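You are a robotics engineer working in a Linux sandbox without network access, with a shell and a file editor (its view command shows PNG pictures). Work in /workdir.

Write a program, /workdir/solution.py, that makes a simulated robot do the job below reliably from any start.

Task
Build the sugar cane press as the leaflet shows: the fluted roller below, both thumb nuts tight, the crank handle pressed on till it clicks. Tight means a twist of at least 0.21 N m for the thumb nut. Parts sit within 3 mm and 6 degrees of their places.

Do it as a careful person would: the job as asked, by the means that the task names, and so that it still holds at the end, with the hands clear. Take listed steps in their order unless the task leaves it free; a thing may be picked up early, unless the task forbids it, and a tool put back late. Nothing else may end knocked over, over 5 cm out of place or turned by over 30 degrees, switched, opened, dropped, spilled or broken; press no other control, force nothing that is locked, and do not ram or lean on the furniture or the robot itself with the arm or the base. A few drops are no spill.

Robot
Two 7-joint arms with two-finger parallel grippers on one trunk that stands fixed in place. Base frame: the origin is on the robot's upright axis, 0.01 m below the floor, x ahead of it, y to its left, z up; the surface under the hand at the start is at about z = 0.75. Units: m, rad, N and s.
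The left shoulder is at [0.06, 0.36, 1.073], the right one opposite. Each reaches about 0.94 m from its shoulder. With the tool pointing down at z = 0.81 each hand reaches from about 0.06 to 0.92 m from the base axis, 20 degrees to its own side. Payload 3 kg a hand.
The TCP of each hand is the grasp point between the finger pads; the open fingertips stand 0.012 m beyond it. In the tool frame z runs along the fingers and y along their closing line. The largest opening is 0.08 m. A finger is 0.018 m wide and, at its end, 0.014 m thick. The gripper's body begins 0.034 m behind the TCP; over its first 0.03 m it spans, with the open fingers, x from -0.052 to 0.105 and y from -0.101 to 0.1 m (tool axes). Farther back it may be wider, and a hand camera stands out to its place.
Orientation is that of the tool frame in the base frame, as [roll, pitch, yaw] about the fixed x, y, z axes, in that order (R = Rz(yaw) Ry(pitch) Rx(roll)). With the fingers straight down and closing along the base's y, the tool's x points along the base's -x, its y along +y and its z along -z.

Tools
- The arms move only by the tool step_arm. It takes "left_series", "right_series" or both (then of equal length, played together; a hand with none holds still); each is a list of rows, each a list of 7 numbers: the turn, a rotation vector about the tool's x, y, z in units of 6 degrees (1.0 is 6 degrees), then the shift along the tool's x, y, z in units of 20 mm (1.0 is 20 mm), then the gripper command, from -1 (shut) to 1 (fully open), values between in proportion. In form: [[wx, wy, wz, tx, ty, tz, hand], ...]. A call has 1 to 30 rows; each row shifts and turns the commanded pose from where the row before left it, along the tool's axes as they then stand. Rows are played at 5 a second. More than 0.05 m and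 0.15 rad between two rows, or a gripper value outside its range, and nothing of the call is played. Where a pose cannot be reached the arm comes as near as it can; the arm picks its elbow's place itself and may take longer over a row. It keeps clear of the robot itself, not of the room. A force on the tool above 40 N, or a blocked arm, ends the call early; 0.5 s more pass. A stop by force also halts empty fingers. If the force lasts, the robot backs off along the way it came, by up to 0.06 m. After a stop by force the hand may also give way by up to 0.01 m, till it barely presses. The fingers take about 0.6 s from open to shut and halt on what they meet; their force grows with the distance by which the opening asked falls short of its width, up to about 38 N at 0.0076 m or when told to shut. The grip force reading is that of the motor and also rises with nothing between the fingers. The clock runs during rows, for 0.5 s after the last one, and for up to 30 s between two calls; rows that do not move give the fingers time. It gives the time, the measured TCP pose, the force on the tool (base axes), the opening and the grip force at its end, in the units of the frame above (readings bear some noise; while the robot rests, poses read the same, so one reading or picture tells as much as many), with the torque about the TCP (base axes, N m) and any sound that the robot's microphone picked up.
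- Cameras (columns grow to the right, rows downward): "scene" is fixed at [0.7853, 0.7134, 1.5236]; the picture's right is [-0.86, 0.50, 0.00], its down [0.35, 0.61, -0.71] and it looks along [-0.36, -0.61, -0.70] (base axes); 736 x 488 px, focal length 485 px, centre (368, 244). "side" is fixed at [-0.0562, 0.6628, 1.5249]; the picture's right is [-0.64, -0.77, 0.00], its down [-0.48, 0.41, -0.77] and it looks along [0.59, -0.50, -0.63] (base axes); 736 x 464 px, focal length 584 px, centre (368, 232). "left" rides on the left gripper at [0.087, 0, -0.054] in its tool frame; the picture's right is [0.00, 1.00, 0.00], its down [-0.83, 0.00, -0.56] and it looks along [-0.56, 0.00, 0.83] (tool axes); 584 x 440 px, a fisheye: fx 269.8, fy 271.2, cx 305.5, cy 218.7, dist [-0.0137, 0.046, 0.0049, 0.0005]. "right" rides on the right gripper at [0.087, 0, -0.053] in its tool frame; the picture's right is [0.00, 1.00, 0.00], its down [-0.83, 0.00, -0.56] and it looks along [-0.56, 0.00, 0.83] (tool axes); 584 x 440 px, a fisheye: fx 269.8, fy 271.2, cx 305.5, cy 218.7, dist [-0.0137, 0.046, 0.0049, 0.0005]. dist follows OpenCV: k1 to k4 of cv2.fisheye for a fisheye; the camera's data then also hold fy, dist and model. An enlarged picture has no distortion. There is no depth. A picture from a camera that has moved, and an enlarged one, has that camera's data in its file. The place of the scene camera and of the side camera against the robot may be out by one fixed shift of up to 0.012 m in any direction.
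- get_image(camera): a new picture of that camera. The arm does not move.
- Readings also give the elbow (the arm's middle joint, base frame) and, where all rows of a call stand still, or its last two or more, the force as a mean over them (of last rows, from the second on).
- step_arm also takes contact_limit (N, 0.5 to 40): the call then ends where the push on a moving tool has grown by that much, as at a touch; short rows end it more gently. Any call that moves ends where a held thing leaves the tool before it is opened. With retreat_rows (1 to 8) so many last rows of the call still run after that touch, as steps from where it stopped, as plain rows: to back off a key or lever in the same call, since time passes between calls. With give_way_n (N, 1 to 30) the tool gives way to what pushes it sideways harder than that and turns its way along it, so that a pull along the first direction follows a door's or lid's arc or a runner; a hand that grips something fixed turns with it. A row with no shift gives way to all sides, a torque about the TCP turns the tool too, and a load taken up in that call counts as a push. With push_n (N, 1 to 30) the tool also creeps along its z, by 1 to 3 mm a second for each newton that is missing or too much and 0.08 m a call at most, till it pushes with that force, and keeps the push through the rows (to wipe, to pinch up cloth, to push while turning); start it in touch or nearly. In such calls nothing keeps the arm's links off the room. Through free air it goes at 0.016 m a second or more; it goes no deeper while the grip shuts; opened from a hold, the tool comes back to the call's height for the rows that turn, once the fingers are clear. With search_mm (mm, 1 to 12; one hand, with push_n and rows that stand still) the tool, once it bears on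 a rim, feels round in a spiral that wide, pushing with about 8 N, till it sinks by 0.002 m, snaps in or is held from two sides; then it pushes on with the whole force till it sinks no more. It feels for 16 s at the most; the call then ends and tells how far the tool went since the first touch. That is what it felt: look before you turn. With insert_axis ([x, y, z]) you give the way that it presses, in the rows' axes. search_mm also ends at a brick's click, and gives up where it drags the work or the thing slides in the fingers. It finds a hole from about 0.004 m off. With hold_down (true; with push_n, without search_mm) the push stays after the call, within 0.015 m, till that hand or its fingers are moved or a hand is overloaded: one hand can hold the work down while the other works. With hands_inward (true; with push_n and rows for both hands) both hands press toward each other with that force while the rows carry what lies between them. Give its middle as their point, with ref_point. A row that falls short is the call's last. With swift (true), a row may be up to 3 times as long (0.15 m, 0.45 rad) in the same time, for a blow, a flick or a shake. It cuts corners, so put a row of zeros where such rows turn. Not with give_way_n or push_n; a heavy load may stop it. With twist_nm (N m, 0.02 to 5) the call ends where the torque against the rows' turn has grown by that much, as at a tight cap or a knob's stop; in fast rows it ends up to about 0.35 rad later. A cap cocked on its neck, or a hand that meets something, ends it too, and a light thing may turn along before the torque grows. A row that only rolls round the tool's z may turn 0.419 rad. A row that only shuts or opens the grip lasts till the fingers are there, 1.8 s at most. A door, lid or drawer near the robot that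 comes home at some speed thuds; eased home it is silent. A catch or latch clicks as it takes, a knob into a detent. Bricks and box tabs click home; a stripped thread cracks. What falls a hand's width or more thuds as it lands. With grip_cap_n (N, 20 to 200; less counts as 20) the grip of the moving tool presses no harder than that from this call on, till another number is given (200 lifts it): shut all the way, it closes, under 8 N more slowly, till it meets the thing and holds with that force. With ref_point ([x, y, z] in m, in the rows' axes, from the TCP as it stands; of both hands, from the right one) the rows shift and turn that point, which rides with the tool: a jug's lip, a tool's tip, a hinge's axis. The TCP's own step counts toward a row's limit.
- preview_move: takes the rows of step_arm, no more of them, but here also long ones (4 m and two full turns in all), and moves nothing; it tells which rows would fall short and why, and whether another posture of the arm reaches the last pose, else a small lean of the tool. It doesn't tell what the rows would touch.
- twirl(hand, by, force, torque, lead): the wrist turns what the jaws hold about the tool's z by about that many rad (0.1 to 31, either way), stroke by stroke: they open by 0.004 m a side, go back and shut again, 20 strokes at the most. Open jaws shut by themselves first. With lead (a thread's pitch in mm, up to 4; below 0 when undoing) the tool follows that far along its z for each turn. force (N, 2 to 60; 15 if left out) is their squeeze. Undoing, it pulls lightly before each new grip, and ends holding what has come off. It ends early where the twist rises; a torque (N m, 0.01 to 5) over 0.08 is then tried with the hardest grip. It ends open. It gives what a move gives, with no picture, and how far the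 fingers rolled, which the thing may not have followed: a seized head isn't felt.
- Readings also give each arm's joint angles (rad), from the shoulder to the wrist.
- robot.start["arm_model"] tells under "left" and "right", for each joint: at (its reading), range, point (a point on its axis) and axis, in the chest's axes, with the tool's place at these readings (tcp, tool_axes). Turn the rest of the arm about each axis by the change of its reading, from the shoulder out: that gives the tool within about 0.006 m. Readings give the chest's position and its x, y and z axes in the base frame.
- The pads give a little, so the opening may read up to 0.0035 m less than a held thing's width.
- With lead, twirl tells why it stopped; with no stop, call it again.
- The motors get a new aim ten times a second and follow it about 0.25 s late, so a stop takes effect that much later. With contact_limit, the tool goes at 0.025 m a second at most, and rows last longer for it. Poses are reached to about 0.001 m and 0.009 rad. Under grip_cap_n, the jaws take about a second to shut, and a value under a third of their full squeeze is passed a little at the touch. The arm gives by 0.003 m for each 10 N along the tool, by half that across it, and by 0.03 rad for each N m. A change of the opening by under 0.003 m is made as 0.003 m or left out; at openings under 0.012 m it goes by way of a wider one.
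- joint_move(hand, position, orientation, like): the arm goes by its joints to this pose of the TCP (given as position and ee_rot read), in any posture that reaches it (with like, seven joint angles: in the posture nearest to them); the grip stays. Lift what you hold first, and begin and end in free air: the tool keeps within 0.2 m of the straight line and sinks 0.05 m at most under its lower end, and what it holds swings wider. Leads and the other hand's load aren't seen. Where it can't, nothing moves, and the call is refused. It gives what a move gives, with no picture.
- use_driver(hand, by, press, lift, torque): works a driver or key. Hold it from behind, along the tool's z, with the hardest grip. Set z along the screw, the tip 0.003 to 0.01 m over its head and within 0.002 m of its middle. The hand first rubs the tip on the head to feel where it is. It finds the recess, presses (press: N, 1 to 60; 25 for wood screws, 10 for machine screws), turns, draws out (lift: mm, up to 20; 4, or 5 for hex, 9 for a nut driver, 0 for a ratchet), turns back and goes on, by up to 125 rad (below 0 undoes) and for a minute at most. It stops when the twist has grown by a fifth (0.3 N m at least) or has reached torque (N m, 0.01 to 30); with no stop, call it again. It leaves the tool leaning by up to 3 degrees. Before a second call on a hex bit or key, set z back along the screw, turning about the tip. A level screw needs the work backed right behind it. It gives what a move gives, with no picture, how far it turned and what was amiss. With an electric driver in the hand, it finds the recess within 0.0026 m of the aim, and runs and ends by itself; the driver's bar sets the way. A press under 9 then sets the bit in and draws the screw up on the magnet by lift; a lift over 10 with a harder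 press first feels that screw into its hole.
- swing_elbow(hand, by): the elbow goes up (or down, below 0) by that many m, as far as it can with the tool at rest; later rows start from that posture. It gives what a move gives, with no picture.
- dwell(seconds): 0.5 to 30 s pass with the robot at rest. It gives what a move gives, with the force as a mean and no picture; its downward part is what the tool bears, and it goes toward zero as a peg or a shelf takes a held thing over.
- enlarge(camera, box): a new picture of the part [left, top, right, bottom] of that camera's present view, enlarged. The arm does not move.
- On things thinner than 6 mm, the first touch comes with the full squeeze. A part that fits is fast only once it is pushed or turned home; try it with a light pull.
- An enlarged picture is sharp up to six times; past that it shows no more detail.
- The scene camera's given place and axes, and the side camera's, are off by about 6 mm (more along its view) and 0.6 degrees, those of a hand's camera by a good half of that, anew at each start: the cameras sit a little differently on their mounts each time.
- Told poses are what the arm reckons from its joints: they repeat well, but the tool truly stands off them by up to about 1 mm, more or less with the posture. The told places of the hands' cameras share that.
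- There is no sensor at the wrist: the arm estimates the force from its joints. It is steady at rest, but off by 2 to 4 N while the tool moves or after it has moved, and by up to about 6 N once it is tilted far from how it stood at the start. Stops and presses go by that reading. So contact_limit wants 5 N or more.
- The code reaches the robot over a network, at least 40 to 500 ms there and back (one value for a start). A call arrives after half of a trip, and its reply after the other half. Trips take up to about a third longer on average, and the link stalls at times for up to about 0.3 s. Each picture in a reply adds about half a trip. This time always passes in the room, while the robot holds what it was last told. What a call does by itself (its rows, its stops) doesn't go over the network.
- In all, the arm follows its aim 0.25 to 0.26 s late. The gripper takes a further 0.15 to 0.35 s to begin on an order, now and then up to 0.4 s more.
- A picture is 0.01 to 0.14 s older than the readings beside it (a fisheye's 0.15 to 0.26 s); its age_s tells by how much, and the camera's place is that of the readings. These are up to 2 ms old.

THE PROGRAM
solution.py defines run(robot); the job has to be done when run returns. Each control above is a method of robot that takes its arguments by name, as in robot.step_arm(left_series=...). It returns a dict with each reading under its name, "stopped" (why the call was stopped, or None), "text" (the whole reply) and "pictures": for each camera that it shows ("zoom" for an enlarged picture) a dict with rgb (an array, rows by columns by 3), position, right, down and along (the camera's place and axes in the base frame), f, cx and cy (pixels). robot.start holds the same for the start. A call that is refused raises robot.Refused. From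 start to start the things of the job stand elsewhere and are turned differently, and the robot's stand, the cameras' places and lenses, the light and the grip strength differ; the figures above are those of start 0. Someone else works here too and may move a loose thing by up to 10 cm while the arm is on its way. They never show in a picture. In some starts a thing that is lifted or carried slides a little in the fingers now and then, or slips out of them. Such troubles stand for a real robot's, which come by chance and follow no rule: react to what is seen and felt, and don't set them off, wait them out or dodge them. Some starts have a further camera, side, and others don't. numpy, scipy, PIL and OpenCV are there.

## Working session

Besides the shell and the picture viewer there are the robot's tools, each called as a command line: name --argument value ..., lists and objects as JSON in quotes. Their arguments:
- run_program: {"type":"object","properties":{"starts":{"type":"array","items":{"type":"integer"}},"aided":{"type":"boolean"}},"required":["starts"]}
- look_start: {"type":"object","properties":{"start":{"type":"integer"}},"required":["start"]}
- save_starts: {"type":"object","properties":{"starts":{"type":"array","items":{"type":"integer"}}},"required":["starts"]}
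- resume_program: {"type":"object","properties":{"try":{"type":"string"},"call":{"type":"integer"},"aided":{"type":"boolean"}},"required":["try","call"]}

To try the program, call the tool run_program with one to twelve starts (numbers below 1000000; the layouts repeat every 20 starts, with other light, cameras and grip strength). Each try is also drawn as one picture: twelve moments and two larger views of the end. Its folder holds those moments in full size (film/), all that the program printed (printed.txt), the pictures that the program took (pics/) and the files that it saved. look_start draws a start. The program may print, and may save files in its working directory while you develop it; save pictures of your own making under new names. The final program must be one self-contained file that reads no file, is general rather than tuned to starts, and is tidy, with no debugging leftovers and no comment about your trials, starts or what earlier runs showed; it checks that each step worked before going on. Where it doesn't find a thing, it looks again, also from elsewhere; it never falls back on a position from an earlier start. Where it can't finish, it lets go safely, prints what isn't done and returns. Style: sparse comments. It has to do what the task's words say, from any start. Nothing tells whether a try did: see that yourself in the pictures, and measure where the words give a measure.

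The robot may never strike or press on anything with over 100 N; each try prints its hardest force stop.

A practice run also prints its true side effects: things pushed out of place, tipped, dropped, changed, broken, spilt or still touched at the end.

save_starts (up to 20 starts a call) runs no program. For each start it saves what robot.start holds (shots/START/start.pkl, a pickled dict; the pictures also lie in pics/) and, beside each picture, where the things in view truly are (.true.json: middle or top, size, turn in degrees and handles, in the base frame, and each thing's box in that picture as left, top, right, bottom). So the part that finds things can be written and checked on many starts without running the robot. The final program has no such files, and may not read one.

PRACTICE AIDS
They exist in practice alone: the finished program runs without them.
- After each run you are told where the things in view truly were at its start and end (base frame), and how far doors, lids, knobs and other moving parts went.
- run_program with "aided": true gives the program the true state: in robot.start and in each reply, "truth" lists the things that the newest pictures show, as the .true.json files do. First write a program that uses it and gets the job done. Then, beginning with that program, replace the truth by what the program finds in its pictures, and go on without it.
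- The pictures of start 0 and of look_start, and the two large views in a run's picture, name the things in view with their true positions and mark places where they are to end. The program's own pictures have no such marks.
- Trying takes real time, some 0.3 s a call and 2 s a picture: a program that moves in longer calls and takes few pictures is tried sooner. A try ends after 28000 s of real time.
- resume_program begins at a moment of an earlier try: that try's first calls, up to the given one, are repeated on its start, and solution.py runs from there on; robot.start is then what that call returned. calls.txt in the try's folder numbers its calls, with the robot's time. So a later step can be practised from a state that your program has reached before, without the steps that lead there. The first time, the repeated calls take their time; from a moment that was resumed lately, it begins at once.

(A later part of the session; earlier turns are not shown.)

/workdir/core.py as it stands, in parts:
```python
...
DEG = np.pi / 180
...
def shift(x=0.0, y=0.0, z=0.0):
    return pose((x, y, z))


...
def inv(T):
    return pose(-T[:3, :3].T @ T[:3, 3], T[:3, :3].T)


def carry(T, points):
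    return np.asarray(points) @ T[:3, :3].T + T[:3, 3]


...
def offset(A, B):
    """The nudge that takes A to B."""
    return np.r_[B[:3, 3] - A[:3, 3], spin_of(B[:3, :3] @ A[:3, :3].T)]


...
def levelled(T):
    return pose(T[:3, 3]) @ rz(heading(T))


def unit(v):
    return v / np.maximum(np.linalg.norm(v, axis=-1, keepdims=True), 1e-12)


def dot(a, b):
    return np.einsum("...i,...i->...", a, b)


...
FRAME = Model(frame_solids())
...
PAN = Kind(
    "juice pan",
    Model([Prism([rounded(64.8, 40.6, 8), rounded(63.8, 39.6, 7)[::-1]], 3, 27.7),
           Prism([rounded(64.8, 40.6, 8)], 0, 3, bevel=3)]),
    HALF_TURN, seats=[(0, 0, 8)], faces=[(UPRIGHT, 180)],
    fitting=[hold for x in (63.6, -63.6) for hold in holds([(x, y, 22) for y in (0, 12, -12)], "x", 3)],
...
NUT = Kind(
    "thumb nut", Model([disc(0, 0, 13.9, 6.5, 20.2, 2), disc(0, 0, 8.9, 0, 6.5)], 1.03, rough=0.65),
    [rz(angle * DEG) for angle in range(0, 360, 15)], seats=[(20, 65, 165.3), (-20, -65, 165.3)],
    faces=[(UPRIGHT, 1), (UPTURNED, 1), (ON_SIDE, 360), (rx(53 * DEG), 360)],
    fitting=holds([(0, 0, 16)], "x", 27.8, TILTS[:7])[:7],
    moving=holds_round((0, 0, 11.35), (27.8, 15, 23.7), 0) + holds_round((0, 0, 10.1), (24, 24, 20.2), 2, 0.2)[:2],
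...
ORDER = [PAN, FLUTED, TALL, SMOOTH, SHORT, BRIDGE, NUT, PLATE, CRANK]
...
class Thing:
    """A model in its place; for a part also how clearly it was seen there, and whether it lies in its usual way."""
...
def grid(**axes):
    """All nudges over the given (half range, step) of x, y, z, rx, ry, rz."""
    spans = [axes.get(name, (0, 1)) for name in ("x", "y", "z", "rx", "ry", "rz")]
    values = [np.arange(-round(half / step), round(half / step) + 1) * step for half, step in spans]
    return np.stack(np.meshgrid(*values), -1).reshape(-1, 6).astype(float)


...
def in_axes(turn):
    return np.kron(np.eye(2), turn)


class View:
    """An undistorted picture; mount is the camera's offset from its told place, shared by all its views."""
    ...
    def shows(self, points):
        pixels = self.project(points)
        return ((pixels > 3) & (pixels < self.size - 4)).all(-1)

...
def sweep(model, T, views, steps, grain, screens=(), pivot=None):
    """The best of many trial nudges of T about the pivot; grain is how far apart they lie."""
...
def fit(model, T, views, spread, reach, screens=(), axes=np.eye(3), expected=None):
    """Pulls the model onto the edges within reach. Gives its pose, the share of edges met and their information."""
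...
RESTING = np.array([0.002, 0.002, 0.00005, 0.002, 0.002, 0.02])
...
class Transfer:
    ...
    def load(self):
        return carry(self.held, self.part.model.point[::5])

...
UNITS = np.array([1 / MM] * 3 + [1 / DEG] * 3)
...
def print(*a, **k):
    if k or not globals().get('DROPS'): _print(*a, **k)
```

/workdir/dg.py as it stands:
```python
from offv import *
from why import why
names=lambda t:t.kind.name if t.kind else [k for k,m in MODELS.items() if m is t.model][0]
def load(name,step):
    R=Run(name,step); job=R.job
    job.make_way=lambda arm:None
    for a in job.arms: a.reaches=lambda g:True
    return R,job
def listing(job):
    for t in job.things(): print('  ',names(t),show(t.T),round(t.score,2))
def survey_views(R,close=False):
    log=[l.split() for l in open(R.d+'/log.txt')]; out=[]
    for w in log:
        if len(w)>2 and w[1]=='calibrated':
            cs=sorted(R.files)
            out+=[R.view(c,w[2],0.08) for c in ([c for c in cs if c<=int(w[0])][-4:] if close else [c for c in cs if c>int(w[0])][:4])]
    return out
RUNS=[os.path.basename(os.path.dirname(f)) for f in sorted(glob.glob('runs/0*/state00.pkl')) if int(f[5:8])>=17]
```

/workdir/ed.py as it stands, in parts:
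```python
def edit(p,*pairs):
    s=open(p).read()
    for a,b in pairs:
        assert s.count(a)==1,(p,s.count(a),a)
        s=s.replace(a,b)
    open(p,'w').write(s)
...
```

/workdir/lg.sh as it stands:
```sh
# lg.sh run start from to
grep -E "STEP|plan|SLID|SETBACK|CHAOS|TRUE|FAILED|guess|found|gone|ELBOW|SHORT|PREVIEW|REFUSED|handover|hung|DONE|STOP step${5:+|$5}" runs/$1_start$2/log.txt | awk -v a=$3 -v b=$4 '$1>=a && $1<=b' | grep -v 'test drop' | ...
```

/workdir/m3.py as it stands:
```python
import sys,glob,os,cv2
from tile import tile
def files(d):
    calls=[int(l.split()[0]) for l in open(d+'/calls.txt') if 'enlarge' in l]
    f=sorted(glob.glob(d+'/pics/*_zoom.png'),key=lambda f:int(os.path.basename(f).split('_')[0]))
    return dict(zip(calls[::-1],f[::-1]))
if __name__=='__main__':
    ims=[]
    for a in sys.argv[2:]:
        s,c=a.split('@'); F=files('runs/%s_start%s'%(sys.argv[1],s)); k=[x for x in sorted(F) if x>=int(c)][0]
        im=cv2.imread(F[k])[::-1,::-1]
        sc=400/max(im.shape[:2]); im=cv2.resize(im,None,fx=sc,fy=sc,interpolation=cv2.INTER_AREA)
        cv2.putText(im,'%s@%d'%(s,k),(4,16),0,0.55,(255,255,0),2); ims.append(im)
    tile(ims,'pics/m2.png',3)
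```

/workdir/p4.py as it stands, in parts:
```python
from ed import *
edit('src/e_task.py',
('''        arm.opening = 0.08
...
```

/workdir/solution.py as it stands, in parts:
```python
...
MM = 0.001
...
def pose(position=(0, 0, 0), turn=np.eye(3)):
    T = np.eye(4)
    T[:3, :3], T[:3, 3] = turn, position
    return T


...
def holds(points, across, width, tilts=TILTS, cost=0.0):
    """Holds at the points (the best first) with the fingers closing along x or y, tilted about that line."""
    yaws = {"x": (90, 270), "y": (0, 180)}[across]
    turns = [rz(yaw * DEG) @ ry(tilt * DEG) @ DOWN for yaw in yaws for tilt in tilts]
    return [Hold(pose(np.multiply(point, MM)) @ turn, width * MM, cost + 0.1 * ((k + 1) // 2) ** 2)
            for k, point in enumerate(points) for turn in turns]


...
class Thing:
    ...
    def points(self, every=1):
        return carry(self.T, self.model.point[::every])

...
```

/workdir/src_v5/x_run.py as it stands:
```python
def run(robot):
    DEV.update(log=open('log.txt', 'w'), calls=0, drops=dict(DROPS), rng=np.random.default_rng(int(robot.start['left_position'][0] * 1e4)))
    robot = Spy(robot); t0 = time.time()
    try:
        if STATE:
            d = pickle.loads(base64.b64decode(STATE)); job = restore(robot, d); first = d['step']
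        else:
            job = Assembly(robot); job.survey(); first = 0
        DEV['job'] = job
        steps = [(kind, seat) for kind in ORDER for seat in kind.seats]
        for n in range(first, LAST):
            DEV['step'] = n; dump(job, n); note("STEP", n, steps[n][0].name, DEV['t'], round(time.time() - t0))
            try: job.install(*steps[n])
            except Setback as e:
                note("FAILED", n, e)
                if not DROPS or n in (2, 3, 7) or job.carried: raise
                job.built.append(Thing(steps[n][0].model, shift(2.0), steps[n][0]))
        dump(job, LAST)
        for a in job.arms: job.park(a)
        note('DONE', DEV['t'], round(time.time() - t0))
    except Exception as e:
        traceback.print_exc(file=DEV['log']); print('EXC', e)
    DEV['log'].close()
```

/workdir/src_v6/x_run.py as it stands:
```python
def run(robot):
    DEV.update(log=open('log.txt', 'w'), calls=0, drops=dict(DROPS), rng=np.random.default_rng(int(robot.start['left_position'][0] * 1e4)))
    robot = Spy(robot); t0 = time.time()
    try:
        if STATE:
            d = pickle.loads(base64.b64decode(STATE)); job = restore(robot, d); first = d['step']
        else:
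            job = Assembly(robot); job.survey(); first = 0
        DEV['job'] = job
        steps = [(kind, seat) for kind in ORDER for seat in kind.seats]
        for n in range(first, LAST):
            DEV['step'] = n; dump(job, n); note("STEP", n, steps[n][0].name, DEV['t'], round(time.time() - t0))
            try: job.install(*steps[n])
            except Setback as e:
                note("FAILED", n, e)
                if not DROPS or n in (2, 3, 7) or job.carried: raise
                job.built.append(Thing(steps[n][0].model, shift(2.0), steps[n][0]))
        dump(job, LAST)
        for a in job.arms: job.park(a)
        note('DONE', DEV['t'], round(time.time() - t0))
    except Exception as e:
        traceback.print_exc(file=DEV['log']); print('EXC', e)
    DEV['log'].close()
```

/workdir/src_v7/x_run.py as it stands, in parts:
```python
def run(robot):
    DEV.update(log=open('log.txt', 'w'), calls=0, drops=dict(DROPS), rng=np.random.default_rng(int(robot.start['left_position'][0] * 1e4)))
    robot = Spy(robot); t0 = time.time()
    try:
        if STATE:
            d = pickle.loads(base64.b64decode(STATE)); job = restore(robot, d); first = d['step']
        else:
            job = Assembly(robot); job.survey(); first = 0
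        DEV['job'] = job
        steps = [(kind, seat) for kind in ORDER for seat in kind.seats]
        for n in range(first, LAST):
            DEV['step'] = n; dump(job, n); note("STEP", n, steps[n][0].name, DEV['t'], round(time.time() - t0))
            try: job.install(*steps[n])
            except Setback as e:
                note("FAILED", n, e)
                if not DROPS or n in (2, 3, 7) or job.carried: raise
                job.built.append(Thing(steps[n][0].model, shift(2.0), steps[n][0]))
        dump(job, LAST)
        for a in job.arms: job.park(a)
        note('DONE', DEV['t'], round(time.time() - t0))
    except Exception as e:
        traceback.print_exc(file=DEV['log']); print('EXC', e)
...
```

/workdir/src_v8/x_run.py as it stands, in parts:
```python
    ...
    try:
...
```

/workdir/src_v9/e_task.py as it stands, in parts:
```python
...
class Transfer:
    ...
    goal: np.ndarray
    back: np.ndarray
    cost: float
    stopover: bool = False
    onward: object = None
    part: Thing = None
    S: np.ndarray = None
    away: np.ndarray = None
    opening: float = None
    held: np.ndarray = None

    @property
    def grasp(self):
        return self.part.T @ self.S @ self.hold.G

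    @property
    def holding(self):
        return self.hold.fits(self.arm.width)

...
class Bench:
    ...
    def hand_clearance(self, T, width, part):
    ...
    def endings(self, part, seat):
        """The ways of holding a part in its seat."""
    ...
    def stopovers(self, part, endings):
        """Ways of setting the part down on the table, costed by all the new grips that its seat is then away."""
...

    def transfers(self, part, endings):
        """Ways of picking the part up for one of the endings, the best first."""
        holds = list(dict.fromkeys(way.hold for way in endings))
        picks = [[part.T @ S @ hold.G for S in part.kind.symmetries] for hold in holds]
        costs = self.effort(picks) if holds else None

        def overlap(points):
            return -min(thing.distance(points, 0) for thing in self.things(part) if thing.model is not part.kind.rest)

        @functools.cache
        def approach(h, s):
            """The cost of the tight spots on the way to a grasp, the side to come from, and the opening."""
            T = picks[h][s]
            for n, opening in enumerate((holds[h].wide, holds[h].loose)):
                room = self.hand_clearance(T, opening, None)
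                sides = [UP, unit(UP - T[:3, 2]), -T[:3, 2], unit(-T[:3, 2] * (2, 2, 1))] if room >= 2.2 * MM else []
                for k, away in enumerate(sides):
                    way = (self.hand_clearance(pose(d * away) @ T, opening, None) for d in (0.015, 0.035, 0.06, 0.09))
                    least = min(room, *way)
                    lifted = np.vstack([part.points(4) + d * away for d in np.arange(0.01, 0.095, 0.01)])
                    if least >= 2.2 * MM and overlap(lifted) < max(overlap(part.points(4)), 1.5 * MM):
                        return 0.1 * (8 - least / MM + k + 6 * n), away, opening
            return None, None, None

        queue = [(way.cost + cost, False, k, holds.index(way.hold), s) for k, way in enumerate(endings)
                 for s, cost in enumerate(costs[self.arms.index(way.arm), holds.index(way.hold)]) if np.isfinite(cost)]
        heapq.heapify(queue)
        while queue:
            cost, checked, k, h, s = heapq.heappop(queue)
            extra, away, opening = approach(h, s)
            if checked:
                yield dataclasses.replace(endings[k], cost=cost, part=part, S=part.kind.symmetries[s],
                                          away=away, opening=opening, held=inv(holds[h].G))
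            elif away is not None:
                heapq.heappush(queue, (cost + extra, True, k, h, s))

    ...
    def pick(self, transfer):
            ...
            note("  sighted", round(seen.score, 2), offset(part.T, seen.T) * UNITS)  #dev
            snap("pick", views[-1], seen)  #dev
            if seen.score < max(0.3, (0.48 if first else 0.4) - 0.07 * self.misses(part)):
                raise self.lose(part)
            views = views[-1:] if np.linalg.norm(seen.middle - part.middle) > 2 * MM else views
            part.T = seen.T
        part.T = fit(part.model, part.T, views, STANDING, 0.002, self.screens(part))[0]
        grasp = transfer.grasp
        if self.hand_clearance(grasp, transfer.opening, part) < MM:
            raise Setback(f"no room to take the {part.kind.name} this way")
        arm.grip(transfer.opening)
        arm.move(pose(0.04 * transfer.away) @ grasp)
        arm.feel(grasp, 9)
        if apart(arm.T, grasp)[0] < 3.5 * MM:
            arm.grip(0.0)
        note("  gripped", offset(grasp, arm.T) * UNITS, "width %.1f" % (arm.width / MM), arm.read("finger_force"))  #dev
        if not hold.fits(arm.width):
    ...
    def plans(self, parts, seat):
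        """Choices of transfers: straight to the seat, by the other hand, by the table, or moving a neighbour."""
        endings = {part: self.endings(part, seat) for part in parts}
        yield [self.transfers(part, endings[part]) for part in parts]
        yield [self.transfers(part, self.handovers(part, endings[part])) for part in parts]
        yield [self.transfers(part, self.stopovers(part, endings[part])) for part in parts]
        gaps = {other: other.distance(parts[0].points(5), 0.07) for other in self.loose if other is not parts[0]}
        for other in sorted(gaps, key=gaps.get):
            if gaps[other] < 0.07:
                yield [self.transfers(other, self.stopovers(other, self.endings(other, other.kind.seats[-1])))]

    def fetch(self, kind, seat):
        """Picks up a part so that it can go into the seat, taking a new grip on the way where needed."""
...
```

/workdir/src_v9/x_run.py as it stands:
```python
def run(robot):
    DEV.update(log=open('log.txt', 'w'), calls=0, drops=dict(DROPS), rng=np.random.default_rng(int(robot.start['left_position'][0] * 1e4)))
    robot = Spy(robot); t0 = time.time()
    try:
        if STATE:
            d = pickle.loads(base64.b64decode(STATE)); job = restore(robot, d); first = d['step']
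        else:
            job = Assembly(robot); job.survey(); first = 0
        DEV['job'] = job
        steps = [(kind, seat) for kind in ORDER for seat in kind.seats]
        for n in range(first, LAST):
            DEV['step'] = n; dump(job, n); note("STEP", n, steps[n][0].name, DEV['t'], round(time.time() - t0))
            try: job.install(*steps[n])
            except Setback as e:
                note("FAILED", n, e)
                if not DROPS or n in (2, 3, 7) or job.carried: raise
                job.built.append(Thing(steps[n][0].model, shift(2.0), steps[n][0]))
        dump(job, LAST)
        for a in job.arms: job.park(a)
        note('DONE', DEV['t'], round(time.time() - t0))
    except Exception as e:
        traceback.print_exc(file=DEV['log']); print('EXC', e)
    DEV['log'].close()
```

```bash
cd /workdir && cat > t35.py <<'EOF'
import sys,json,cv2,glob,os,pickle,numpy as np
from core import *
from m3 import files
np.set_printoptions(precision=1,suppress=True,linewidth=200)
nothing=Thing(NUT.model,shift(5,5,5))
dirs=sorted(sum((glob.glob('runs/%s_*'%r) for r in sys.argv[2:]),[]))[int(sys.argv[1])::2]
for d in dirs:
    S=sorted(f for f in glob.glob(d+'/state??.pkl'))
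    if len(S)<2: continue
    st=pickle.load(open(S[0],'rb')); F0=levelled(st['arms'][0][1]); F=files(d)
    last=pickle.load(open(S[min(len(S)-1,10)],'rb')); out=[]
    built=[Thing(ORDER[k].model,T) for k,T,_,_ in last['built'][1:6]]
    for k in sorted(F)[::-1]:
        if k>last['calls'] or k<70: continue
        p=json.load(open(F[k][:-3]+'json'))
        to=F0[:3,3]-p['position']
        if np.dot(unit(to),p['along'])<0.6 or carry(inv(F0),p['position'])[0]>-0.1: continue
        p['rgb']=cv2.imread(F[k])[...,::-1]
        v=View(p,np.zeros(6),nothing)
        if v.shows(carry(F0@PAN.seats[0],PAN.model.point)).mean()<0.9: continue
        T=sweep(FRAME,F0,[v],grid(x=(0.008,0.001),y=(0.008,0.001)),0.001)
        T,sc,_=fit(FRAME,T,[v],np.array([.004,.004,.004,.006,.006,.01]),0.003,built)
        if sc<0.5: continue
        Q=sweep(PAN.model,T@PAN.seats[0],[v],grid(x=(0.002,0.001),y=(0.005,0.001),rz=(3*DEG,DEG))@in_axes(T[:3,:3]).T,0.001,[Thing(FRAME,T),*built])
        Q,ps,_=fit(PAN.model,Q,[v],RESTING,0.002,[Thing(FRAME,T),*built])
        if ps>0.65: out.append((k,ps,*(offset(PAN.seats[0],inv(T)@Q)*UNITS)[[0,1,5]]))
        if len(out)==4: break
    print(d[5:],'step',last['step'],*['%d(%.2f):%.1f,%.1f,%.1f'%o for o in out],flush=True)
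EOF
timeout 560 python3 t35.py 0 032 037 040 041 > /tmp/a.txt & timeout 560 python3 t35.py 1 032 037 040 041 > /tmp/b.txt; wait; cat /tmp/a.txt /tmp/b.txt | sort
```

```text
032_start161 step 7 253(0.94):0.2,0.0,0.1
032_start163 step 10 740(0.72):-2.6,6.5,2.0 733(0.95):-0.3,5.5,2.3 646(0.86):-0.3,5.2,2.3 522(0.82):-0.5,4.8,1.6
032_start165 step 10 720(0.70):-1.4,1.2,0.2 717(0.66):-1.6,0.2,1.2 548(0.81):-1.4,0.7,-0.1 542(0.76):-1.2,0.9,0.1
032_start167 step 7 835(0.93):-1.2,0.0,-0.4 832(0.86):-1.5,0.9,0.3 773(0.85):0.2,-0.7,0.5 770(0.90):-0.5,0.6,1.0
032_start169 step 10 732(0.76):0.2,-0.5,1.0 668(0.84):-1.4,-0.2,0.5 665(0.77):-1.5,0.3,0.3 497(0.78):-0.6,-2.4,-1.9
032_start171 step 10 375(0.78):0.3,0.2,0.3 371(0.86):-1.8,1.1,0.5 252(0.85):-1.8,0.7,0.8 249(0.77):-1.3,0.7,0.0
032_start173 step 10 772(0.74):0.0,-1.6,0.4 682(0.82):0.2,-0.6,-0.3 562(0.81):0.3,-0.6,-0.1 486(0.80):-1.6,-0.2,0.2
032_start175 step 10 470(0.86):-1.6,0.6,0.6 467(0.85):-1.5,0.2,0.3 463(0.87):-1.6,-0.3,0.4 411(0.92):0.5,-0.8,0.7
032_start177 step 10 544(0.93):0.7,-2.3,-2.1 428(0.94):0.3,-2.0,-1.7 279(0.98):0.5,-2.6,-1.7 165(0.80):1.1,0.1,-1.7
032_start179 step 10 1011(0.97):0.9,0.2,0.2 1005(0.86):0.9,2.5,0.2 986(0.86):0.9,2.4,0.2 961(0.96):0.9,0.2,0.1
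037_start220 step 10 588(0.94):0.2,-1.3,0.7 533(0.85):-1.3,-0.7,1.4 530(0.72):-1.1,-1.9,1.3 527(0.93):0.4,-1.5,0.7
037_start222 step 10 357(0.84):0.0,0.5,0.7 354(0.78):-1.1,0.8,0.6 283(0.81):0.8,-0.2,1.0 280(0.82):-0.3,1.1,2.3
037_start224 step 10 762(0.84):-1.1,1.8,0.9 651(0.82):-0.0,0.4,-0.1 639(0.84):-2.1,2.0,1.0 630(0.79):-2.1,2.0,1.0
037_start226 step 3 235(0.87):0.3,-0.4,0.5 231(0.92):0.5,-0.0,0.9 180(0.85):-0.7,0.0,0.8 177(0.84):-1.1,-0.4,1.2
037_start228 step 3
037_start230 step 10 617(0.78):-0.7,1.5,0.5 546(0.86):-1.0,0.6,0.4 490(0.86):0.6,0.8,0.6 414(0.85):0.1,0.8,0.5
037_start232 step 10 712(0.82):0.4,0.5,0.6 592(0.87):-0.1,-0.7,0.0 589(0.79):-0.6,1.7,1.0 585(0.77):1.6,1.1,0.1
037_start234 step 10 829(0.81):-1.1,1.6,0.3 759(0.87):-1.3,1.1,0.8 756(0.92):0.1,1.4,0.8 645(0.91):0.5,0.7,0.2
037_start236 step 10 760(0.80):-0.4,0.9,0.2 756(0.81):0.1,0.5,0.1 691(0.81):0.6,0.8,0.9 612(0.82):0.9,0.8,0.3
037_start238 step 10 945(0.91):0.7,1.6,0.7 782(0.87):-0.6,3.6,2.5 779(0.87):-1.3,2.6,0.7 662(0.90):-0.1,2.6,0.9
040_start241 step 10 982(0.87):0.5,2.1,2.1 856(0.85):0.8,2.1,2.3 603(0.70):1.1,0.2,-0.5 507(0.74):-1.0,2.6,0.2
040_start243 step 3 322(0.70):-1.2,-0.5,-0.0 278(0.85):-1.1,1.6,2.6 243(0.81):0.7,-0.9,0.5 240(0.83):-1.5,-0.8,0.3
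040_start245 step 7
040_start247 step 3 262(0.93):-0.2,1.1,1.3 207(0.74):-1.9,2.7,3.0 180(0.87):-0.2,0.9,1.2 162(0.94):1.0,-0.2,1.3
040_start249 step 3
040_start251 step 7 1536(0.87):-0.3,1.6,1.1 1491(0.66):-1.3,-0.1,-1.1 1447(0.81):-0.6,2.2,1.8 1402(0.75):-0.7,0.7,0.1
040_start253 step 7 1336(0.80):-0.2,-2.1,-1.1 1323(0.78):-1.6,-2.3,-0.9 1287(0.69):0.5,-2.4,-0.9 1268(0.97):-0.1,-1.5,-1.0
040_start255 step 10 958(0.85):-2.0,-0.8,-0.2 872(0.90):1.4,-0.7,1.2 704(0.81):-1.7,-1.2,-0.0 633(0.77):-0.5,-0.6,-0.1
041_start187 step 1
041_start193 step 1
041_start197 step 1
041_start199 step 1
041_start200 step 1
041_start202 step 1
041_start204 step 1
041_start206 step 1
041_start212 step 1
041_start216 step 1
```

```bash
cd /workdir && cat t29.py t30.py ed.py; cat lay.py | head -60
```

```text
from dg import *
import lay
STEPS=[(k,s) for k in ORDER for s in k.seats]
seen=set()
for f in sorted(glob.glob('runs/03[3-9]_*/state[0-9][0-9][0-9]*.pkl')+glob.glob('runs/04*/state[0-9][0-9][0-9]*.pkl')):
    name,n=f.split('/')[1],int(f.split('state')[1][:-4])
    d=pickle.load(open(f,'rb')); key=(name,len(d['built']))
    if key in seen: continue
    seen.add(key)
    if len(seen)%2!=int(sys.argv[1]): continue
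    R,job=load(name,n); job.trace=[]
    def search(*a): raise Setback("in sight")
    job.search=search
    def pick(t): job.trace.append(t); job.loose.remove(t.part)
    def put(t,goal): t.part.T=goal; job.loose.append(t.part)
    job.pick,job.put_down,job.hand_over=pick,put,lambda t:job.trace.append(t.onward)
    kind,seat=STEPS[len(job.built)]; p=job.at_hand(kind)[0]; L=inv(job.frame.T)@job.fixed[1].T; T=inv(job.frame.T)@p.T
    print(name,n,kind.name[:6],round(p.score,2),(carry(inv(job.frame.T),p.middle)/MM).round().astype(int),'y',T[:3,1].round(1),'z',T[:3,2].round(1),'leaf',round(L[0,3]/MM-96),lay.step(job,kind,seat),flush=True)
from dg import *
STEPS=[(k,s) for k in ORDER for s in k.seats]
for a in sys.argv[1:]:
    name,n=a.split('@'); R,job=load(name,int(n)); kind,seat=STEPS[len(job.built)]; p=job.at_hand(kind)[0]
    e=job.endings(p,seat); s=job.stopovers(p,e)
    print(a,'frame',show(job.frame.T)[[0,1,5]],'endings',len(e),'stopovers',len(s),'holds',len({w.hold for w in s}),'of',len(kind.moving),'spots',len(list(job.free_spots(p))))
    why(job,p,4)
def edit(p,*pairs):
    s=open(p).read()
    for a,b in pairs:
        assert s.count(a)==1,(p,s.count(a),a)
        s=s.replace(a,b)
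    open(p,'w').write(s)
def block(p,start,end,new):
    s=open(p).read(); assert s.count(start)==1,(s.count(start),start)
    i=s.index(start); j=s.index(end,i+len(start)) if end else len(s)
    open(p,'w').write(s[:i]+new+s[j:])
# layouts from truth, for offline planning
import sys,types,glob
from core import *
import core
from tr import truth
def frames():
    if os.path.exists('frames.pkl'): return pickle.load(open('frames.pkl','rb'))
    out={}
    for s in range(20):
        st,T=truth(s)
        f=sorted(glob.glob(f'runs/01[079]_start{s}/state00.pkl'))
        if f: d=pickle.load(open(f[-1],'rb')); out[s]=(d['fixed'][0][1],d['fixed'][1][1],d['loose']); continue
        z=np.median([t['foot_top_z'][0] for t in T])
        F=find_frame([View(st['pictures'][c],np.zeros(6)) for c in ('scene','side') if c in st['pictures']],z)
        print(s,F and (show(F.T),F.score),len(T))
        if not F: continue
        F=levelled(F.T); F[2,3]=z; L=F@shift(0.29); loose=[]
        for t in T:
            c=np.array(t['centre'])
            if 'leaflet' in t['name'] and 'cane' in t['name']: L=shift(c[0],c[1],z)@rz((t['yaw']+90)*DEG)
            for i,k in enumerate(ORDER):
                if k.name==t['name']:
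                    yaw=t['yaw'] if k is CRANK else (t['yaw']+90)%180-90 if k in (FLUTED,SMOOTH) else t['yaw']+90
                    P=rz(yaw*DEG)@k.faces[0][0]; m=carry(P,k.model.middle); loose.append((i,shift(c[0]-m[0],c[1]-m[1],z)@P,0.9,0))
        out[s]=(F,L,loose)
    pickle.dump(out,open('frames.pkl','wb')); return out
def make(s):
    F,L,loose=frames()[s]; st,_=truth(s)
    job=Assembly(types.SimpleNamespace(start=st)); job.frame=Thing(FRAME,F); job.table=F[2,3]
    job.loose=[Thing(ORDER[k].model,T,ORDER[k],sc,True) for k,T,sc,f in loose]
    job.fixed=[job.frame,Thing(LEAFLET,L),Thing(SURROUNDINGS,F)]+[Thing(p.kind.rest,p.T) for p in job.loose if p.kind.rest]
    job.make_way=lambda arm:None
    for a in job.arms: a.reaches=lambda g:True; a.frame=F
    job.trace=[]
    def search(*a): raise Setback("in sight")
    job.search=search
    def pick(t): job.trace.append(t); job.loose.remove(t.part)
    def put(t,goal): t.part.T=goal; job.loose.append(t.part)
    job.pick,job.put_down,job.hand_over=pick,put,lambda t:job.trace.append(t.onward)
    return job
def step(job,kind,seat):
    job.trace.clear(); t0=time.time()
    goals=[job.frame.T@seat@ry(r*DEG) for r in ((0,20,-20,180,160,200) if kind is CRANK else (0,))]
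    try: job.fetch(kind,seat); r=''
    except Setback as e: r='-' if 'in sight' in str(e) else 'FAIL'
    job.built.append(Thing(kind.model,goals[0],kind))
    return kind.name[:2]+':'+r+'>'.join('%s%s%.1f'%(t.arm.name[0].upper(),'(%s)'%t.part.kind.name[:2]*t.stopover,t.cost) for t in job.trace)+(' %ds'%(time.time()-t0) if time.time()-t0>8 else '')
if __name__=='__main__':
    for s in map(int,sys.argv[1:]):
        if s not in frames(): continue
        job=make(s); print(s,*[step(job,k,seat) for k in ORDER for seat in k.seats],flush=True)
```

```bash
cd /workdir && cat > /tmp/e.py <<'EOF'
from ed import *
edit('src/e_task.py',
("""    def transfers(self, part, endings):
        \"\"\"Ways of picking the part up for one of the endings, the best first.\"\"\"""",
"""    def transfers(self, part, endings, margin=2.2 * MM):
        \"\"\"Ways of picking the part up for one of the endings with this much room round the hand, the best first.\"\"\""""),
("if room >= 2.2 * MM else []","if room >= margin else []"),
("""                    way = (self.hand_clearance(pose(d * away) @ T, opening, None) for d in (0.015, 0.035, 0.06, 0.09))
""","""                    way = [self.hand_clearance(pose(d * away) @ T, opening, None) for d in (0.015, 0.035, 0.06, 0.09)]
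"""),
("""                    if least >= 2.2 * MM and overlap(lifted) < max(overlap(part.points(4)), 1.5 * MM):""",
"""                    if least >= margin and min(way[1:]) > 0 and overlap(lifted) < max(overlap(part.points(4)), 0.0015):"""),
("""away=away, opening=opening, held=inv(holds[h].G))""","""away=away, opening=opening, margin=margin, held=inv(holds[h].G))"""),
("""    opening: float = None
""","""    opening: float = None
    margin: float = None
"""),
("""if self.hand_clearance(grasp, transfer.opening, part) < MM:""","""if self.hand_clearance(grasp, transfer.opening, part) < transfer.margin - 1.2 * MM:"""),
("""straight to the seat, by the other hand, by the table, or moving a neighbour.""","""to the seat, by the other hand, by the table, moving a neighbour, or edging in."""),
("""other.kind.seats[-1])))]
""","""other.kind.seats[-1])))]
        yield [self.transfers(part, endings[part] + self.stopovers(part, endings[part]), -3 * MM) for part in parts]
"""))
EOF
PYTHONPATH=. python3 /tmp/e.py && python3 mk.py 12 >/dev/null && cp /tmp/final_v9.py solution.py; timeout 570 python3 t29.py 0 > /tmp/a.txt 2>&1 & timeout 570 python3 t29.py 1 > /tmp/b.txt 2>&1; wait; cat /tmp/a.txt /tmp/b.txt | sort
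```

```text
037_start226 421 tall b 0.62 [-7  8 38] y [-0.2  0.1  1. ] z [-0.  -1.   0.1] leaf 224 ta:FAIL 11s
037_start232 535 smooth 0.9 [69 -8 60] y [-1.   0.2 -0.2] z [-0.2  0.1  1. ] leaf 206 sm:FAIL 57s
037_start236 1196 crank  0.87 [  40 -116   10] y [-0.6 -0.8 -0. ] z [-0.  0. -1.] leaf 203 cr:R(cr)3.5>R0.3 15s
037_start236 911 feed p 0.85 [-35 283  55] y [-0.3  1.   0. ] z [0. 0. 1.] leaf 203 fe:R0.7
039_start308 265 juice  0.85 [17 -2 25] y [0.1 1.  0. ] z [-0.1  0.   1. ] leaf 226 ju:R0.5
040_start241 482 smooth 0.86 [ 49 -13  55] y [-0.3  0.9 -0.2] z [0.2 0.2 1. ] leaf 201 sm:R(sm)4.0>R0.0 18s
040_start241 832 thumb  0.87 [183  81  10] y [ 0.7 -0.7 -0. ] z [-0. -0. -1.] leaf 201 th:L(th)7.6>R(th)3.2>R0.4 17s
040_start245 1091 smooth 0.87 [142   4  24] y [-0.6  0.8  0. ] z [0.5 0.3 0.8] leaf 166 sm:R(sm)3.5>R0.0 14s
040_start245 1762 top br 0.98 [-149    6   15] y [ 0.3  1.  -0. ] z [ 0.6 -0.2 -0.8] leaf 166 to:FAIL
040_start251 327 tall b 0.65 [-140   11   28] y [-1.   0.1  0. ] z [0. 0. 1.] leaf 171 ta:FAIL 12s
040_start253 1041 short  0.61 [-8 22 27] y [-0.  1. -0.] z [1.  0.  0.2] leaf 202 sh:FAIL 18s
040_start253 1514 top br 0.91 [ 99 118  17] y [ 0.2 -1.   0. ] z [-0.6 -0.1 -0.8] leaf 202 to:FAIL 8s
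040_start253 277 fluted 0.82 [ 31 -23  46] y [-1.   0.1 -0.1] z [-0.2 -0.3  0.9] leaf 202 fl:L(fl)3.8>L0.2 15s
040_start253 641 short  0.86 [164 128  14] y [-1.   0.1 -0. ] z [-0.  0.  1.] leaf 202 sh:R2.8 17s
```

```bash
cd /workdir && cat mk.py; sed -i "s/first = d\['step'\]/first = len(job.built)/" src/x_run.py; python3 - <<'EOF'
import pickle
for r,n in (('040_start241',482),('040_start253',277),('040_start241',832),('040_start245',1091),('037_start236',1196)):
    d=pickle.load(open(f'runs/{r}/state{n}.pkl','rb')); print(r,n,d['calls'],len(d['built']),[round(b[1][0,3],1) for b in d['built']])
EOF
sed -n 380,384p runs/040_start241/calls.txt; bash lg.sh 040 241 340 400
```

```text
import os,sys,base64,pickle
# mk.py LAST [run_dir step]
src=''.join(open('src/'+f).read() for f in ('a_geom.py','b_parts.py','c_vision.py','d_arm.py','e_task.py','x_dev.py'))
open('core.py','w').write(src)
st=''
if len(sys.argv)>2:
    b=open('runs/%s/state%02d.pkl'%(sys.argv[2],int(sys.argv[3])),'rb').read(); st=base64.b64encode(b).decode(); print('resume at call',pickle.loads(b)['calls'])
open('solution.py','w').write(src+'STATE=%r\nLAST=%s\nDROPS=%s\n'%(st,sys.argv[1],os.environ.get('DROPS','{}'))+open('src/x_run.py').read())
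040_start241 482 382 4 [np.float64(0.5), np.float64(0.5), np.float64(0.5), np.float64(0.5)]
040_start253 277 177 1 [np.float64(0.5)]
040_start241 832 732 9 [np.float64(0.5), np.float64(0.5), np.float64(0.5), np.float64(0.5), np.float64(2.0), np.float64(0.5), np.float64(0.5), np.float64(0.5), np.float64(0.5)]
040_start245 1091 991 4 [np.float64(2.0), np.float64(2.0), np.float64(0.5), np.float64(0.5)]
037_start236 1196 1096 11 [np.float64(0.7), np.float64(0.7), np.float64(0.7), np.float64(0.7), np.float64(0.7), np.float64(0.7), np.float64(0.7), np.float64(0.7), np.float64(0.7), np.float64(0.7), np.float64(2.0)]
380 842.3 s preview_move
381 847.0 s step_arm
382 847.1 s enlarge
383 865.1 s preview_move
384 868.6 s step_arm
 351 STEP 4 smooth roller 784.3 1173
 351 plan right cost 0.35 width 0.048 [ 524. -457. 765. 0. 0. 0. 90.] [ 522. -216. 867. 0. -0. 0. 85.]
 362 CHAOS 23 28 [ 31.8 -19.6 199.9 -0.2 -0.2 1.4]
 367 TRUE smooth roller (50, -13, 55) [13. 98.] -39 tilt 78
 373 guess smooth roller 0.76 [ 49.3 -13.3 54.7 -13.5 8.2 13.9]
 382 found smooth roller [ 49.4 -13.5 55.4 -13.1 11.4 13.8] 0.86
 382 SETBACK the smooth roller can't be taken as it seems to lie
 391 guess smooth roller 0.74 [ 49.5 -13.3 54.2 -15.2 16.1 12.6]
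 400 found smooth roller [ 49.3 -13.2 55.3 -12.3 3.6 14.6] 0.8
 400 SETBACK the smooth roller can't be taken as it seems to lie
```

```bash
cd /workdir && python3 mk.py 5 040_start241 482
```

```text
resume at call 382
```

resume_program --try "040_start241" --call 382

```text
start 241: the program ran to its end; ended at 1993 s after 438 calls; force stops 0; side effects: none; picture: runs/045_start241/film.png
truly, at the start (base frame, m): juice pan middle [0.428, 0.194, 0.745], turned -123.0 degrees; fluted roller middle [0.44, -0.473, 0.763], turned 173.0 degrees; smooth roller middle [0.524, -0.456, 0.763], turned 177.0 degrees; tall block middle [0.496, -0.034, 0.758], turned 161.0 degrees; short block middle [0.393, -0.152, 0.743], turned 20.0 degrees; tall block middle [0.348, 0.053, 0.758], turned 178.0 degrees; short block middle [0.428, -0.023, 0.743], turned -120.0 degrees; top bridge middle [0.651, -0.082, 0.744], turned -77.0 degrees; feed plate middle [0.681, 0.129, 0.787], turned -118.0 degrees; thumb nut middle [0.42, -0.094, 0.741], turned 167.0 degrees; thumb nut middle [0.372, -0.267, 0.741], turned -144.0 degrees; crank handle middle [0.308, -0.542, 0.743], turned -23.0 degrees; cane press leaflet middle [0.818, -0.248, 0.864], turned -90.0 degrees; plate rest middle [0.681, 0.129, 0.743], turned -118.0 degrees; roller rest middle [0.482, -0.456, 0.738], turned -90.0 degrees
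truly, at the end (base frame, m): juice pan middle [0.523, -0.214, 0.753], turned 86.0 degrees; fluted roller middle [0.52, -0.233, 0.811], turned -5.0 degrees; smooth roller middle [0.57, -0.234, 0.787], turned -44.0 degrees; tall block middle [0.527, -0.152, 0.838], turned 85.0 degrees; short block middle [0.393, -0.152, 0.743], turned 20.0 degrees; tall block middle [0.516, -0.282, 0.838], turned -95.0 degrees; short block middle [0.428, -0.023, 0.743], turned -120.0 degrees; top bridge middle [0.65, -0.08, 0.744], turned -77.0 degrees; feed plate middle [0.681, 0.129, 0.787], turned -118.0 degrees; thumb nut middle [0.42, -0.094, 0.741], turned 167.0 degrees; thumb nut middle [0.372, -0.267, 0.741], turned -144.0 degrees; crank handle middle [0.308, -0.542, 0.743], turned -23.0 degrees; plate rest middle [0.681, 0.129, 0.743], turned -118.0 degrees
Trying again: the smooth roller isn't where it was seen.
Trying again: the smooth roller can't be taken as it seems to lie.
Trying again: the smooth roller can't be taken as it seems to lie.
Trying again: the smooth roller isn't where it was seen.
Trying again: the smooth roller can't be taken as it seems to lie.
Trying again: no smooth roller is in sight.
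Trying again: no smooth roller is in sight.
EXC no smooth roller is in sight
```

```bash
cd /workdir && cut -c1-200 runs/045_start241/log.txt | head -50; ls runs/045_start241/*.jpg | head -20
```

```text
 383 STEP 4 smooth roller 848.4 1
 383   plan right stop cost 3.98 width 0.048 [ 576. -262.  795.  -15.   26.    0.   97.] [469. 100. 758.   0.  -0.   0.  85.]
 386   sighted 0.78 [ 0.02  0.02  0.57 -0.   -0.   -0.07]
 388   sighted 0.78 [-0.18  0.21 -0.18 -0.01 -0.   -0.18]
 391   gripped [ 4.38  1.68 14.47  0.2  -0.02  0.29] width 55.0 0.0
 393 SETBACK the smooth roller isn't where it was seen
 403   guess smooth roller 0.8 [ 49.4 -13.1  54.6  -7.8 -32.5  18. ]
 412   found smooth roller [ 49.5 -13.2  54.5 -14.1  19.   12.9] 0.78
 412 SETBACK the smooth roller can't be taken as it seems to lie
 421   guess smooth roller 0.7 [ 49.3 -13.1  54.8 -14.6  18.8  12.8]
 430   found smooth roller [ 49.2 -13.2  54.9 -13.    3.9  14.4] 0.75
 430 SETBACK the smooth roller can't be taken as it seems to lie
 439   guess smooth roller 0.64 [ 49.4 -13.2  54.7  -9.5 -19.8  16.9]
 448   found smooth roller [ 49.3 -13.3  55.1 -14.3  16.3  13.1] 0.64
 448   plan right stop cost 3.52 width 0.048 [ 576. -262.  795.  -16.   31.    0.   97.] [469. 100. 758.   0.  -0.   0.  85.]
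 451   sighted 0.75 [ 0.08 -0.16  0.93 -0.01 -0.    0.03]
 453   sighted 0.86 [-0.3   0.59 -0.5  -0.01 -0.    0.04]
 456   gripped [ 5.51  3.09 18.93  0.11  0.23  0.1 ] width 64.0 0.0
 458 SETBACK the smooth roller isn't where it was seen
 468   guess smooth roller 0.54 [ 49.3 -13.2  55.   -8.8 -26.4  17.5]
 477   found smooth roller [ 49.2 -13.3  55.2 -13.2   7.4  14.1] 0.59
 477 SETBACK the smooth roller can't be taken as it seems to lie
 486   guess smooth roller 0.47 [ 49.3 -13.   55.1 -16.5  34.6  10.7]
 495   guess smooth roller 0.06 [184.8 -47.3  24.2   9.3   0.3 175. ]
 507   guess smooth roller 0.48 [  49.2  -12.9   55.   -44.2  -23.6 -161.4]
 530   guess smooth roller 0.29 [ 50.  -14.   53.5 -11.6  -8.8  16. ]
 543   guess smooth roller 0.36 [ -30.3 -257.7   35.2  -18.2   22.7   94.1]
 556   guess smooth roller 0.05 [ 51.3  38.5  61.  -15.6  16.7 178.5]
 569   guess smooth roller 0.33 [ 49.2 -13.   54.2 -14.5  26.6  12. ]
 583   guess smooth roller 0.39 [ 49.9 -12.7  55.5 -10.5 -10.2  16.2]
 596   guess smooth roller 0.39 [  49.3  -13.2   54.8  -31.   -22.1 -163.3]
 609   guess smooth roller 0.26 [ 50.3 -14.1  53.6 -12.7  -3.9  15.6]
 622   guess smooth roller 0.37 [ -29.8 -256.1   32.7  -13.3   16.8   92. ]
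 635   guess smooth roller -0.05 [-42.2  12.7  33.2 -16.7  24.8  85.6]
 648   guess smooth roller 0.32 [ 49.  -13.1  54.6 -15.2  23.2  12.3]
 662   guess smooth roller 0.37 [ 50.1 -13.1  54.5 -11.7  -1.8  15.4]
 662 SETBACK no smooth roller is in sight
 675   guess smooth roller 0.38 [  49.4  -13.1   55.4  -21.2  -21.1 -164.1]
 688   guess smooth roller 0.29 [ 50.  -13.8  54.2 -12.6  -5.4  15.7]
 701   guess smooth roller 0.39 [ -30.4 -258.4   36.   -16.6   21.6   93.9]
 714   guess smooth roller 0.34 [-54.1  47.9  51.7  45.5 -28.5 166.5]
 727   guess smooth roller 0.38 [  10.2 -229.3   30.7   -7.5    5.2   93.8]
 741   guess smooth roller 0.34 [-257.7  392.8   35.1   -4.5  -22.4 -171.8]
 741 SETBACK no smooth roller is in sight
 754   guess smooth roller 0.38 [  49.5  -13.2   55.   -28.6  -21.9 -163.6]
 767   guess smooth roller 0.26 [ 50.1 -13.2  55.5 -11.5  -3.9  15.6]
 780   guess smooth roller 0.37 [ -30.4 -257.2   33.1   -9.7   13.2   94.8]
 793   guess smooth roller 0.3 [ -60.5   54.6   68.9  -51.6   21.3 -170.5]
 806   guess smooth roller 0.34 [ 49.3 -13.   54.6 -16.1  37.6  10.5]
 820   guess smooth roller 0.34 [ 50.1 -13.1  54.6 -13.    6.8  14.4]
runs/045_start241/s0386_pick.jpg
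runs/045_start241/s0388_pick.jpg
runs/045_start241/s0409_found.jpg
runs/045_start241/s0427_found.jpg
runs/045_start241/s0445_found.jpg
runs/045_start241/s0451_pick.jpg
runs/045_start241/s0453_pick.jpg
runs/045_start241/s0474_found.jpg
```

```bash
cd /workdir && python3 mk.py 10 040_start241 832
```

```text
resume at call 732
```

resume_program --try "040_start241" --call 732

```text
start 241: the program ran to its end; ended at 2389 s after 137 calls; force stops 0; side effects: cp pan was dropped, not set down; cp idler was dropped, not set down; cp block was dropped, not set down; cp bridge was dropped, not set down; picture: runs/046_start241/film.png
truly, at the start (base frame, m): juice pan middle [0.428, 0.194, 0.745], turned -123.0 degrees; fluted roller middle [0.44, -0.473, 0.763], turned 173.0 degrees; smooth roller middle [0.524, -0.456, 0.763], turned 177.0 degrees; tall block middle [0.496, -0.034, 0.758], turned 161.0 degrees; short block middle [0.393, -0.152, 0.743], turned 20.0 degrees; tall block middle [0.348, 0.053, 0.758], turned 178.0 degrees; short block middle [0.428, -0.023, 0.743], turned -120.0 degrees; top bridge middle [0.651, -0.082, 0.744], turned -77.0 degrees; feed plate middle [0.681, 0.129, 0.787], turned -118.0 degrees; thumb nut middle [0.42, -0.094, 0.741], turned 167.0 degrees; thumb nut middle [0.372, -0.267, 0.741], turned -144.0 degrees; crank handle middle [0.308, -0.542, 0.743], turned -23.0 degrees; cane press leaflet middle [0.818, -0.248, 0.864], turned -90.0 degrees; plate rest middle [0.681, 0.129, 0.743], turned -118.0 degrees; roller rest middle [0.482, -0.456, 0.738], turned -90.0 degrees
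truly, at the end (base frame, m): juice pan middle [0.523, -0.217, 0.753], turned 84.0 degrees; fluted roller middle [0.52, -0.234, 0.811], turned -5.0 degrees; smooth roller middle [0.569, -0.238, 0.787], turned -44.0 degrees; tall block middle [0.527, -0.152, 0.838], turned 85.0 degrees; short block middle [0.528, -0.152, 0.876], turned 85.0 degrees; tall block middle [0.516, -0.281, 0.838], turned -95.0 degrees; short block middle [0.516, -0.281, 0.876], turned 85.0 degrees; top bridge middle [0.523, -0.217, 0.902], turned -95.0 degrees; feed plate middle [0.681, 0.129, 0.787], turned -118.0 degrees; thumb nut middle [0.496, -0.28, 0.907], turned -91.0 degrees; thumb nut middle [0.547, -0.154, 0.907], turned -68.0 degrees; crank handle middle [0.308, -0.542, 0.743], turned -23.0 degrees
Trying again: the thumb nut isn't where it was seen.
```

```bash
cd /workdir && cut -c1-160 runs/046_start241/log.txt | grep -vE "sighted|frame|in hand" | head -30; python3 mk.py 12 037_start236 1196
```

```text
 733 STEP 9 thumb nut 1903.6 1
 733   plan left stop cost 7.64 width 0.027800000000000002 [ 708. -150.  749.  -12.  -33.   -0.  -20.] [ 469.   71.  751.   23.  -49.    0. -155.]
 744   gripped [-0.42 -1.02  3.47 -0.35  0.29  0.11] width 43.9 0.2
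 746 SETBACK the thumb nut isn't where it was seen
 758   guess thumb nut 0.84 [183.1  81.   19.1 179.    2.1   1.1]
 767   found thumb nut [ 183.3   80.7   19.  -132.4 -121.4    0.9] 0.81
 767   plan left stop cost 11.81 width 0.027800000000000002 [ 708. -150.  749.  -19.  -40.   -0. -205.] [466.  65. 750.  45.  -4.   0. -95.]
 779   gripped [-0.64 -0.16 -0.18 -0.44  0.13  0.19] width 26.4 44.0
 780   carry 30 [56, 78, 39, 36, 36, 36, 36, 35, 34, 32]
 785   put down [-0.3   0.15 -1.22 -0.11 -0.3   0.34]
 787   plan right stop cost 6.24 width 0.027800000000000002 [471.  72. 750. -15.  33.   0. 205.] [469.  68. 751. -31. -44.  -0. 145.]
 799   gripped [ 0.48  0.01 -0.01 -0.    0.05  0.18] width 26.2 44.0
 800   carry 24 [32, 36, 37, 38, 38, 38, 36, 34]
 804   put down [-0.87 -0.4  -0.84 -0.34 -0.06 -0.22]
 806   plan right stop cost 3.24 width 0.027800000000000002 [483.  58. 751.  21.  30.   0. 145.] [495. 210. 752. -31. -44.  -0. 145.]
 815   gripped [-0.13  1.13  0.7   0.05 -0.05  0.06] width 26.5 43.8
 816   carry 16 [34, 36, 36, 36, 35, 49]
 820   put down [ 0.23  0.5  -0.89  0.2   0.06  0.04]
 822   plan right  cost 0.40 width 0.027800000000000002 [499. 207. 748.   0.   0.   0. 145.] [ 497. -279.  913.    0.   -0.    0.   85.]
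 831   gripped [ 0.34 -0.12 -0.72 -0.12 -0.24 -0.13] width 26.6 44.0
 832   carry 39 [29, 29, 29, 29, 29, 29, 29, 51, 115, 165, 191, 209, 209]
 843   settled [ 0.3 -0.2 19.3  0.3 -0.2  0.1] [ 2.3 -2.2 -2.3]
 844   lowered [ 0.3  0.1  6.5  0.3 -0.1  0.1] [ 0.6 -2.3 -2.3] wanted 0
 848   seated 0.21 [-0.   0.6  0.   0.   0.  -0. ] high 0.93 [ 0.   0.1  6.1 -0.1  0.  -0. ]
 852   seated 0.36 [ 1.3 -0.4  0.  -0.   0.  -0. ] high 0.93 [ 0.  -0.1  6.1  0.   0.1  0. ]
 858   twirl 0.25 13.998 6 [ 0.04 -0.47 20.17] [ 0.09 -1.36 -1.21]
 860   twirl 0.25 13.998 6 [ 0.04 -0.37 18.87] [-1.39  0.81 -1.76]
 862 STOP twirl the twist at the wrist rose to the torque asked for
 862   twirl 0.25 9.529 5 [ 0.44 -0.17 17.67] [-0.62 -1.98 -3.21]
 864 STOP twirl the twist at the wrist rose to the torque asked for
resume at call 1096
```

resume_program --try "037_start236" --call 1096

```text
start 236: the program ran to its end; ended at 2959 s after 138 calls; force stops 0; side effects: cp spacer on the floor; picture: runs/047_start236/film.png
truly, at the start (base frame, m): juice pan middle [0.631, 0.268, 0.75], turned -23.0 degrees; fluted roller middle [0.789, -0.462, 0.768], turned -171.0 degrees; smooth roller middle [0.866, -0.424, 0.768], turned -168.0 degrees; tall block middle [0.546, -0.054, 0.762], turned 15.0 degrees; short block middle [0.575, 0.129, 0.748], turned -25.0 degrees; tall block middle [0.867, -0.124, 0.762], turned 85.0 degrees; short block middle [0.581, -0.292, 0.748], turned -73.0 degrees; top bridge middle [0.851, 0.038, 0.749], turned -22.0 degrees; feed plate middle [0.683, 0.117, 0.792], turned -77.0 degrees; thumb nut middle [0.549, -0.172, 0.746], turned 45.0 degrees; thumb nut middle [0.515, -0.392, 0.746], turned 106.0 degrees; crank handle middle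 [0.601, -0.415, 0.748], turned -19.0 degrees; plate rest middle [0.683, 0.117, 0.748], turned -77.0 degrees
truly, at the end (base frame, m): juice pan middle [0.725, -0.161, 0.758], turned -89.0 degrees; fluted roller middle [0.724, -0.183, 0.815], turned -178.0 degrees; smooth roller middle [0.866, -0.424, 0.768], turned -166.0 degrees; tall block middle [0.501, 0.063, 0.747], turned 140.0 degrees; short block middle [0.575, 0.129, 0.748], turned -25.0 degrees; tall block middle [0.301, 0.875, 0.007], turned 76.0 degrees; short block middle [0.575, -0.118, 0.748], turned -87.0 degrees; top bridge middle [0.58, -0.074, 0.749], turned 171.0 degrees; feed plate middle [0.679, 0.128, 0.792], turned -72.0 degrees; thumb nut middle [0.537, -0.113, 0.746], turned 62.0 degrees; thumb nut middle [0.515, -0.392, 0.746], turned 106.0 degrees; crank handle middle [0.728, -0.294, 0.79], turned 5.0 degrees
Trying again: the crank handle isn't where it was seen.
Trying again: the right hand didn't arrive (out of reach).
Trying again: the right hand didn't arrive (out of reach).
Trying again: the right hand didn't arrive (out of reach).
Trying again: the right hand didn't arrive (out of reach).
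Trying again: the right hand didn't arrive (out of reach).
```

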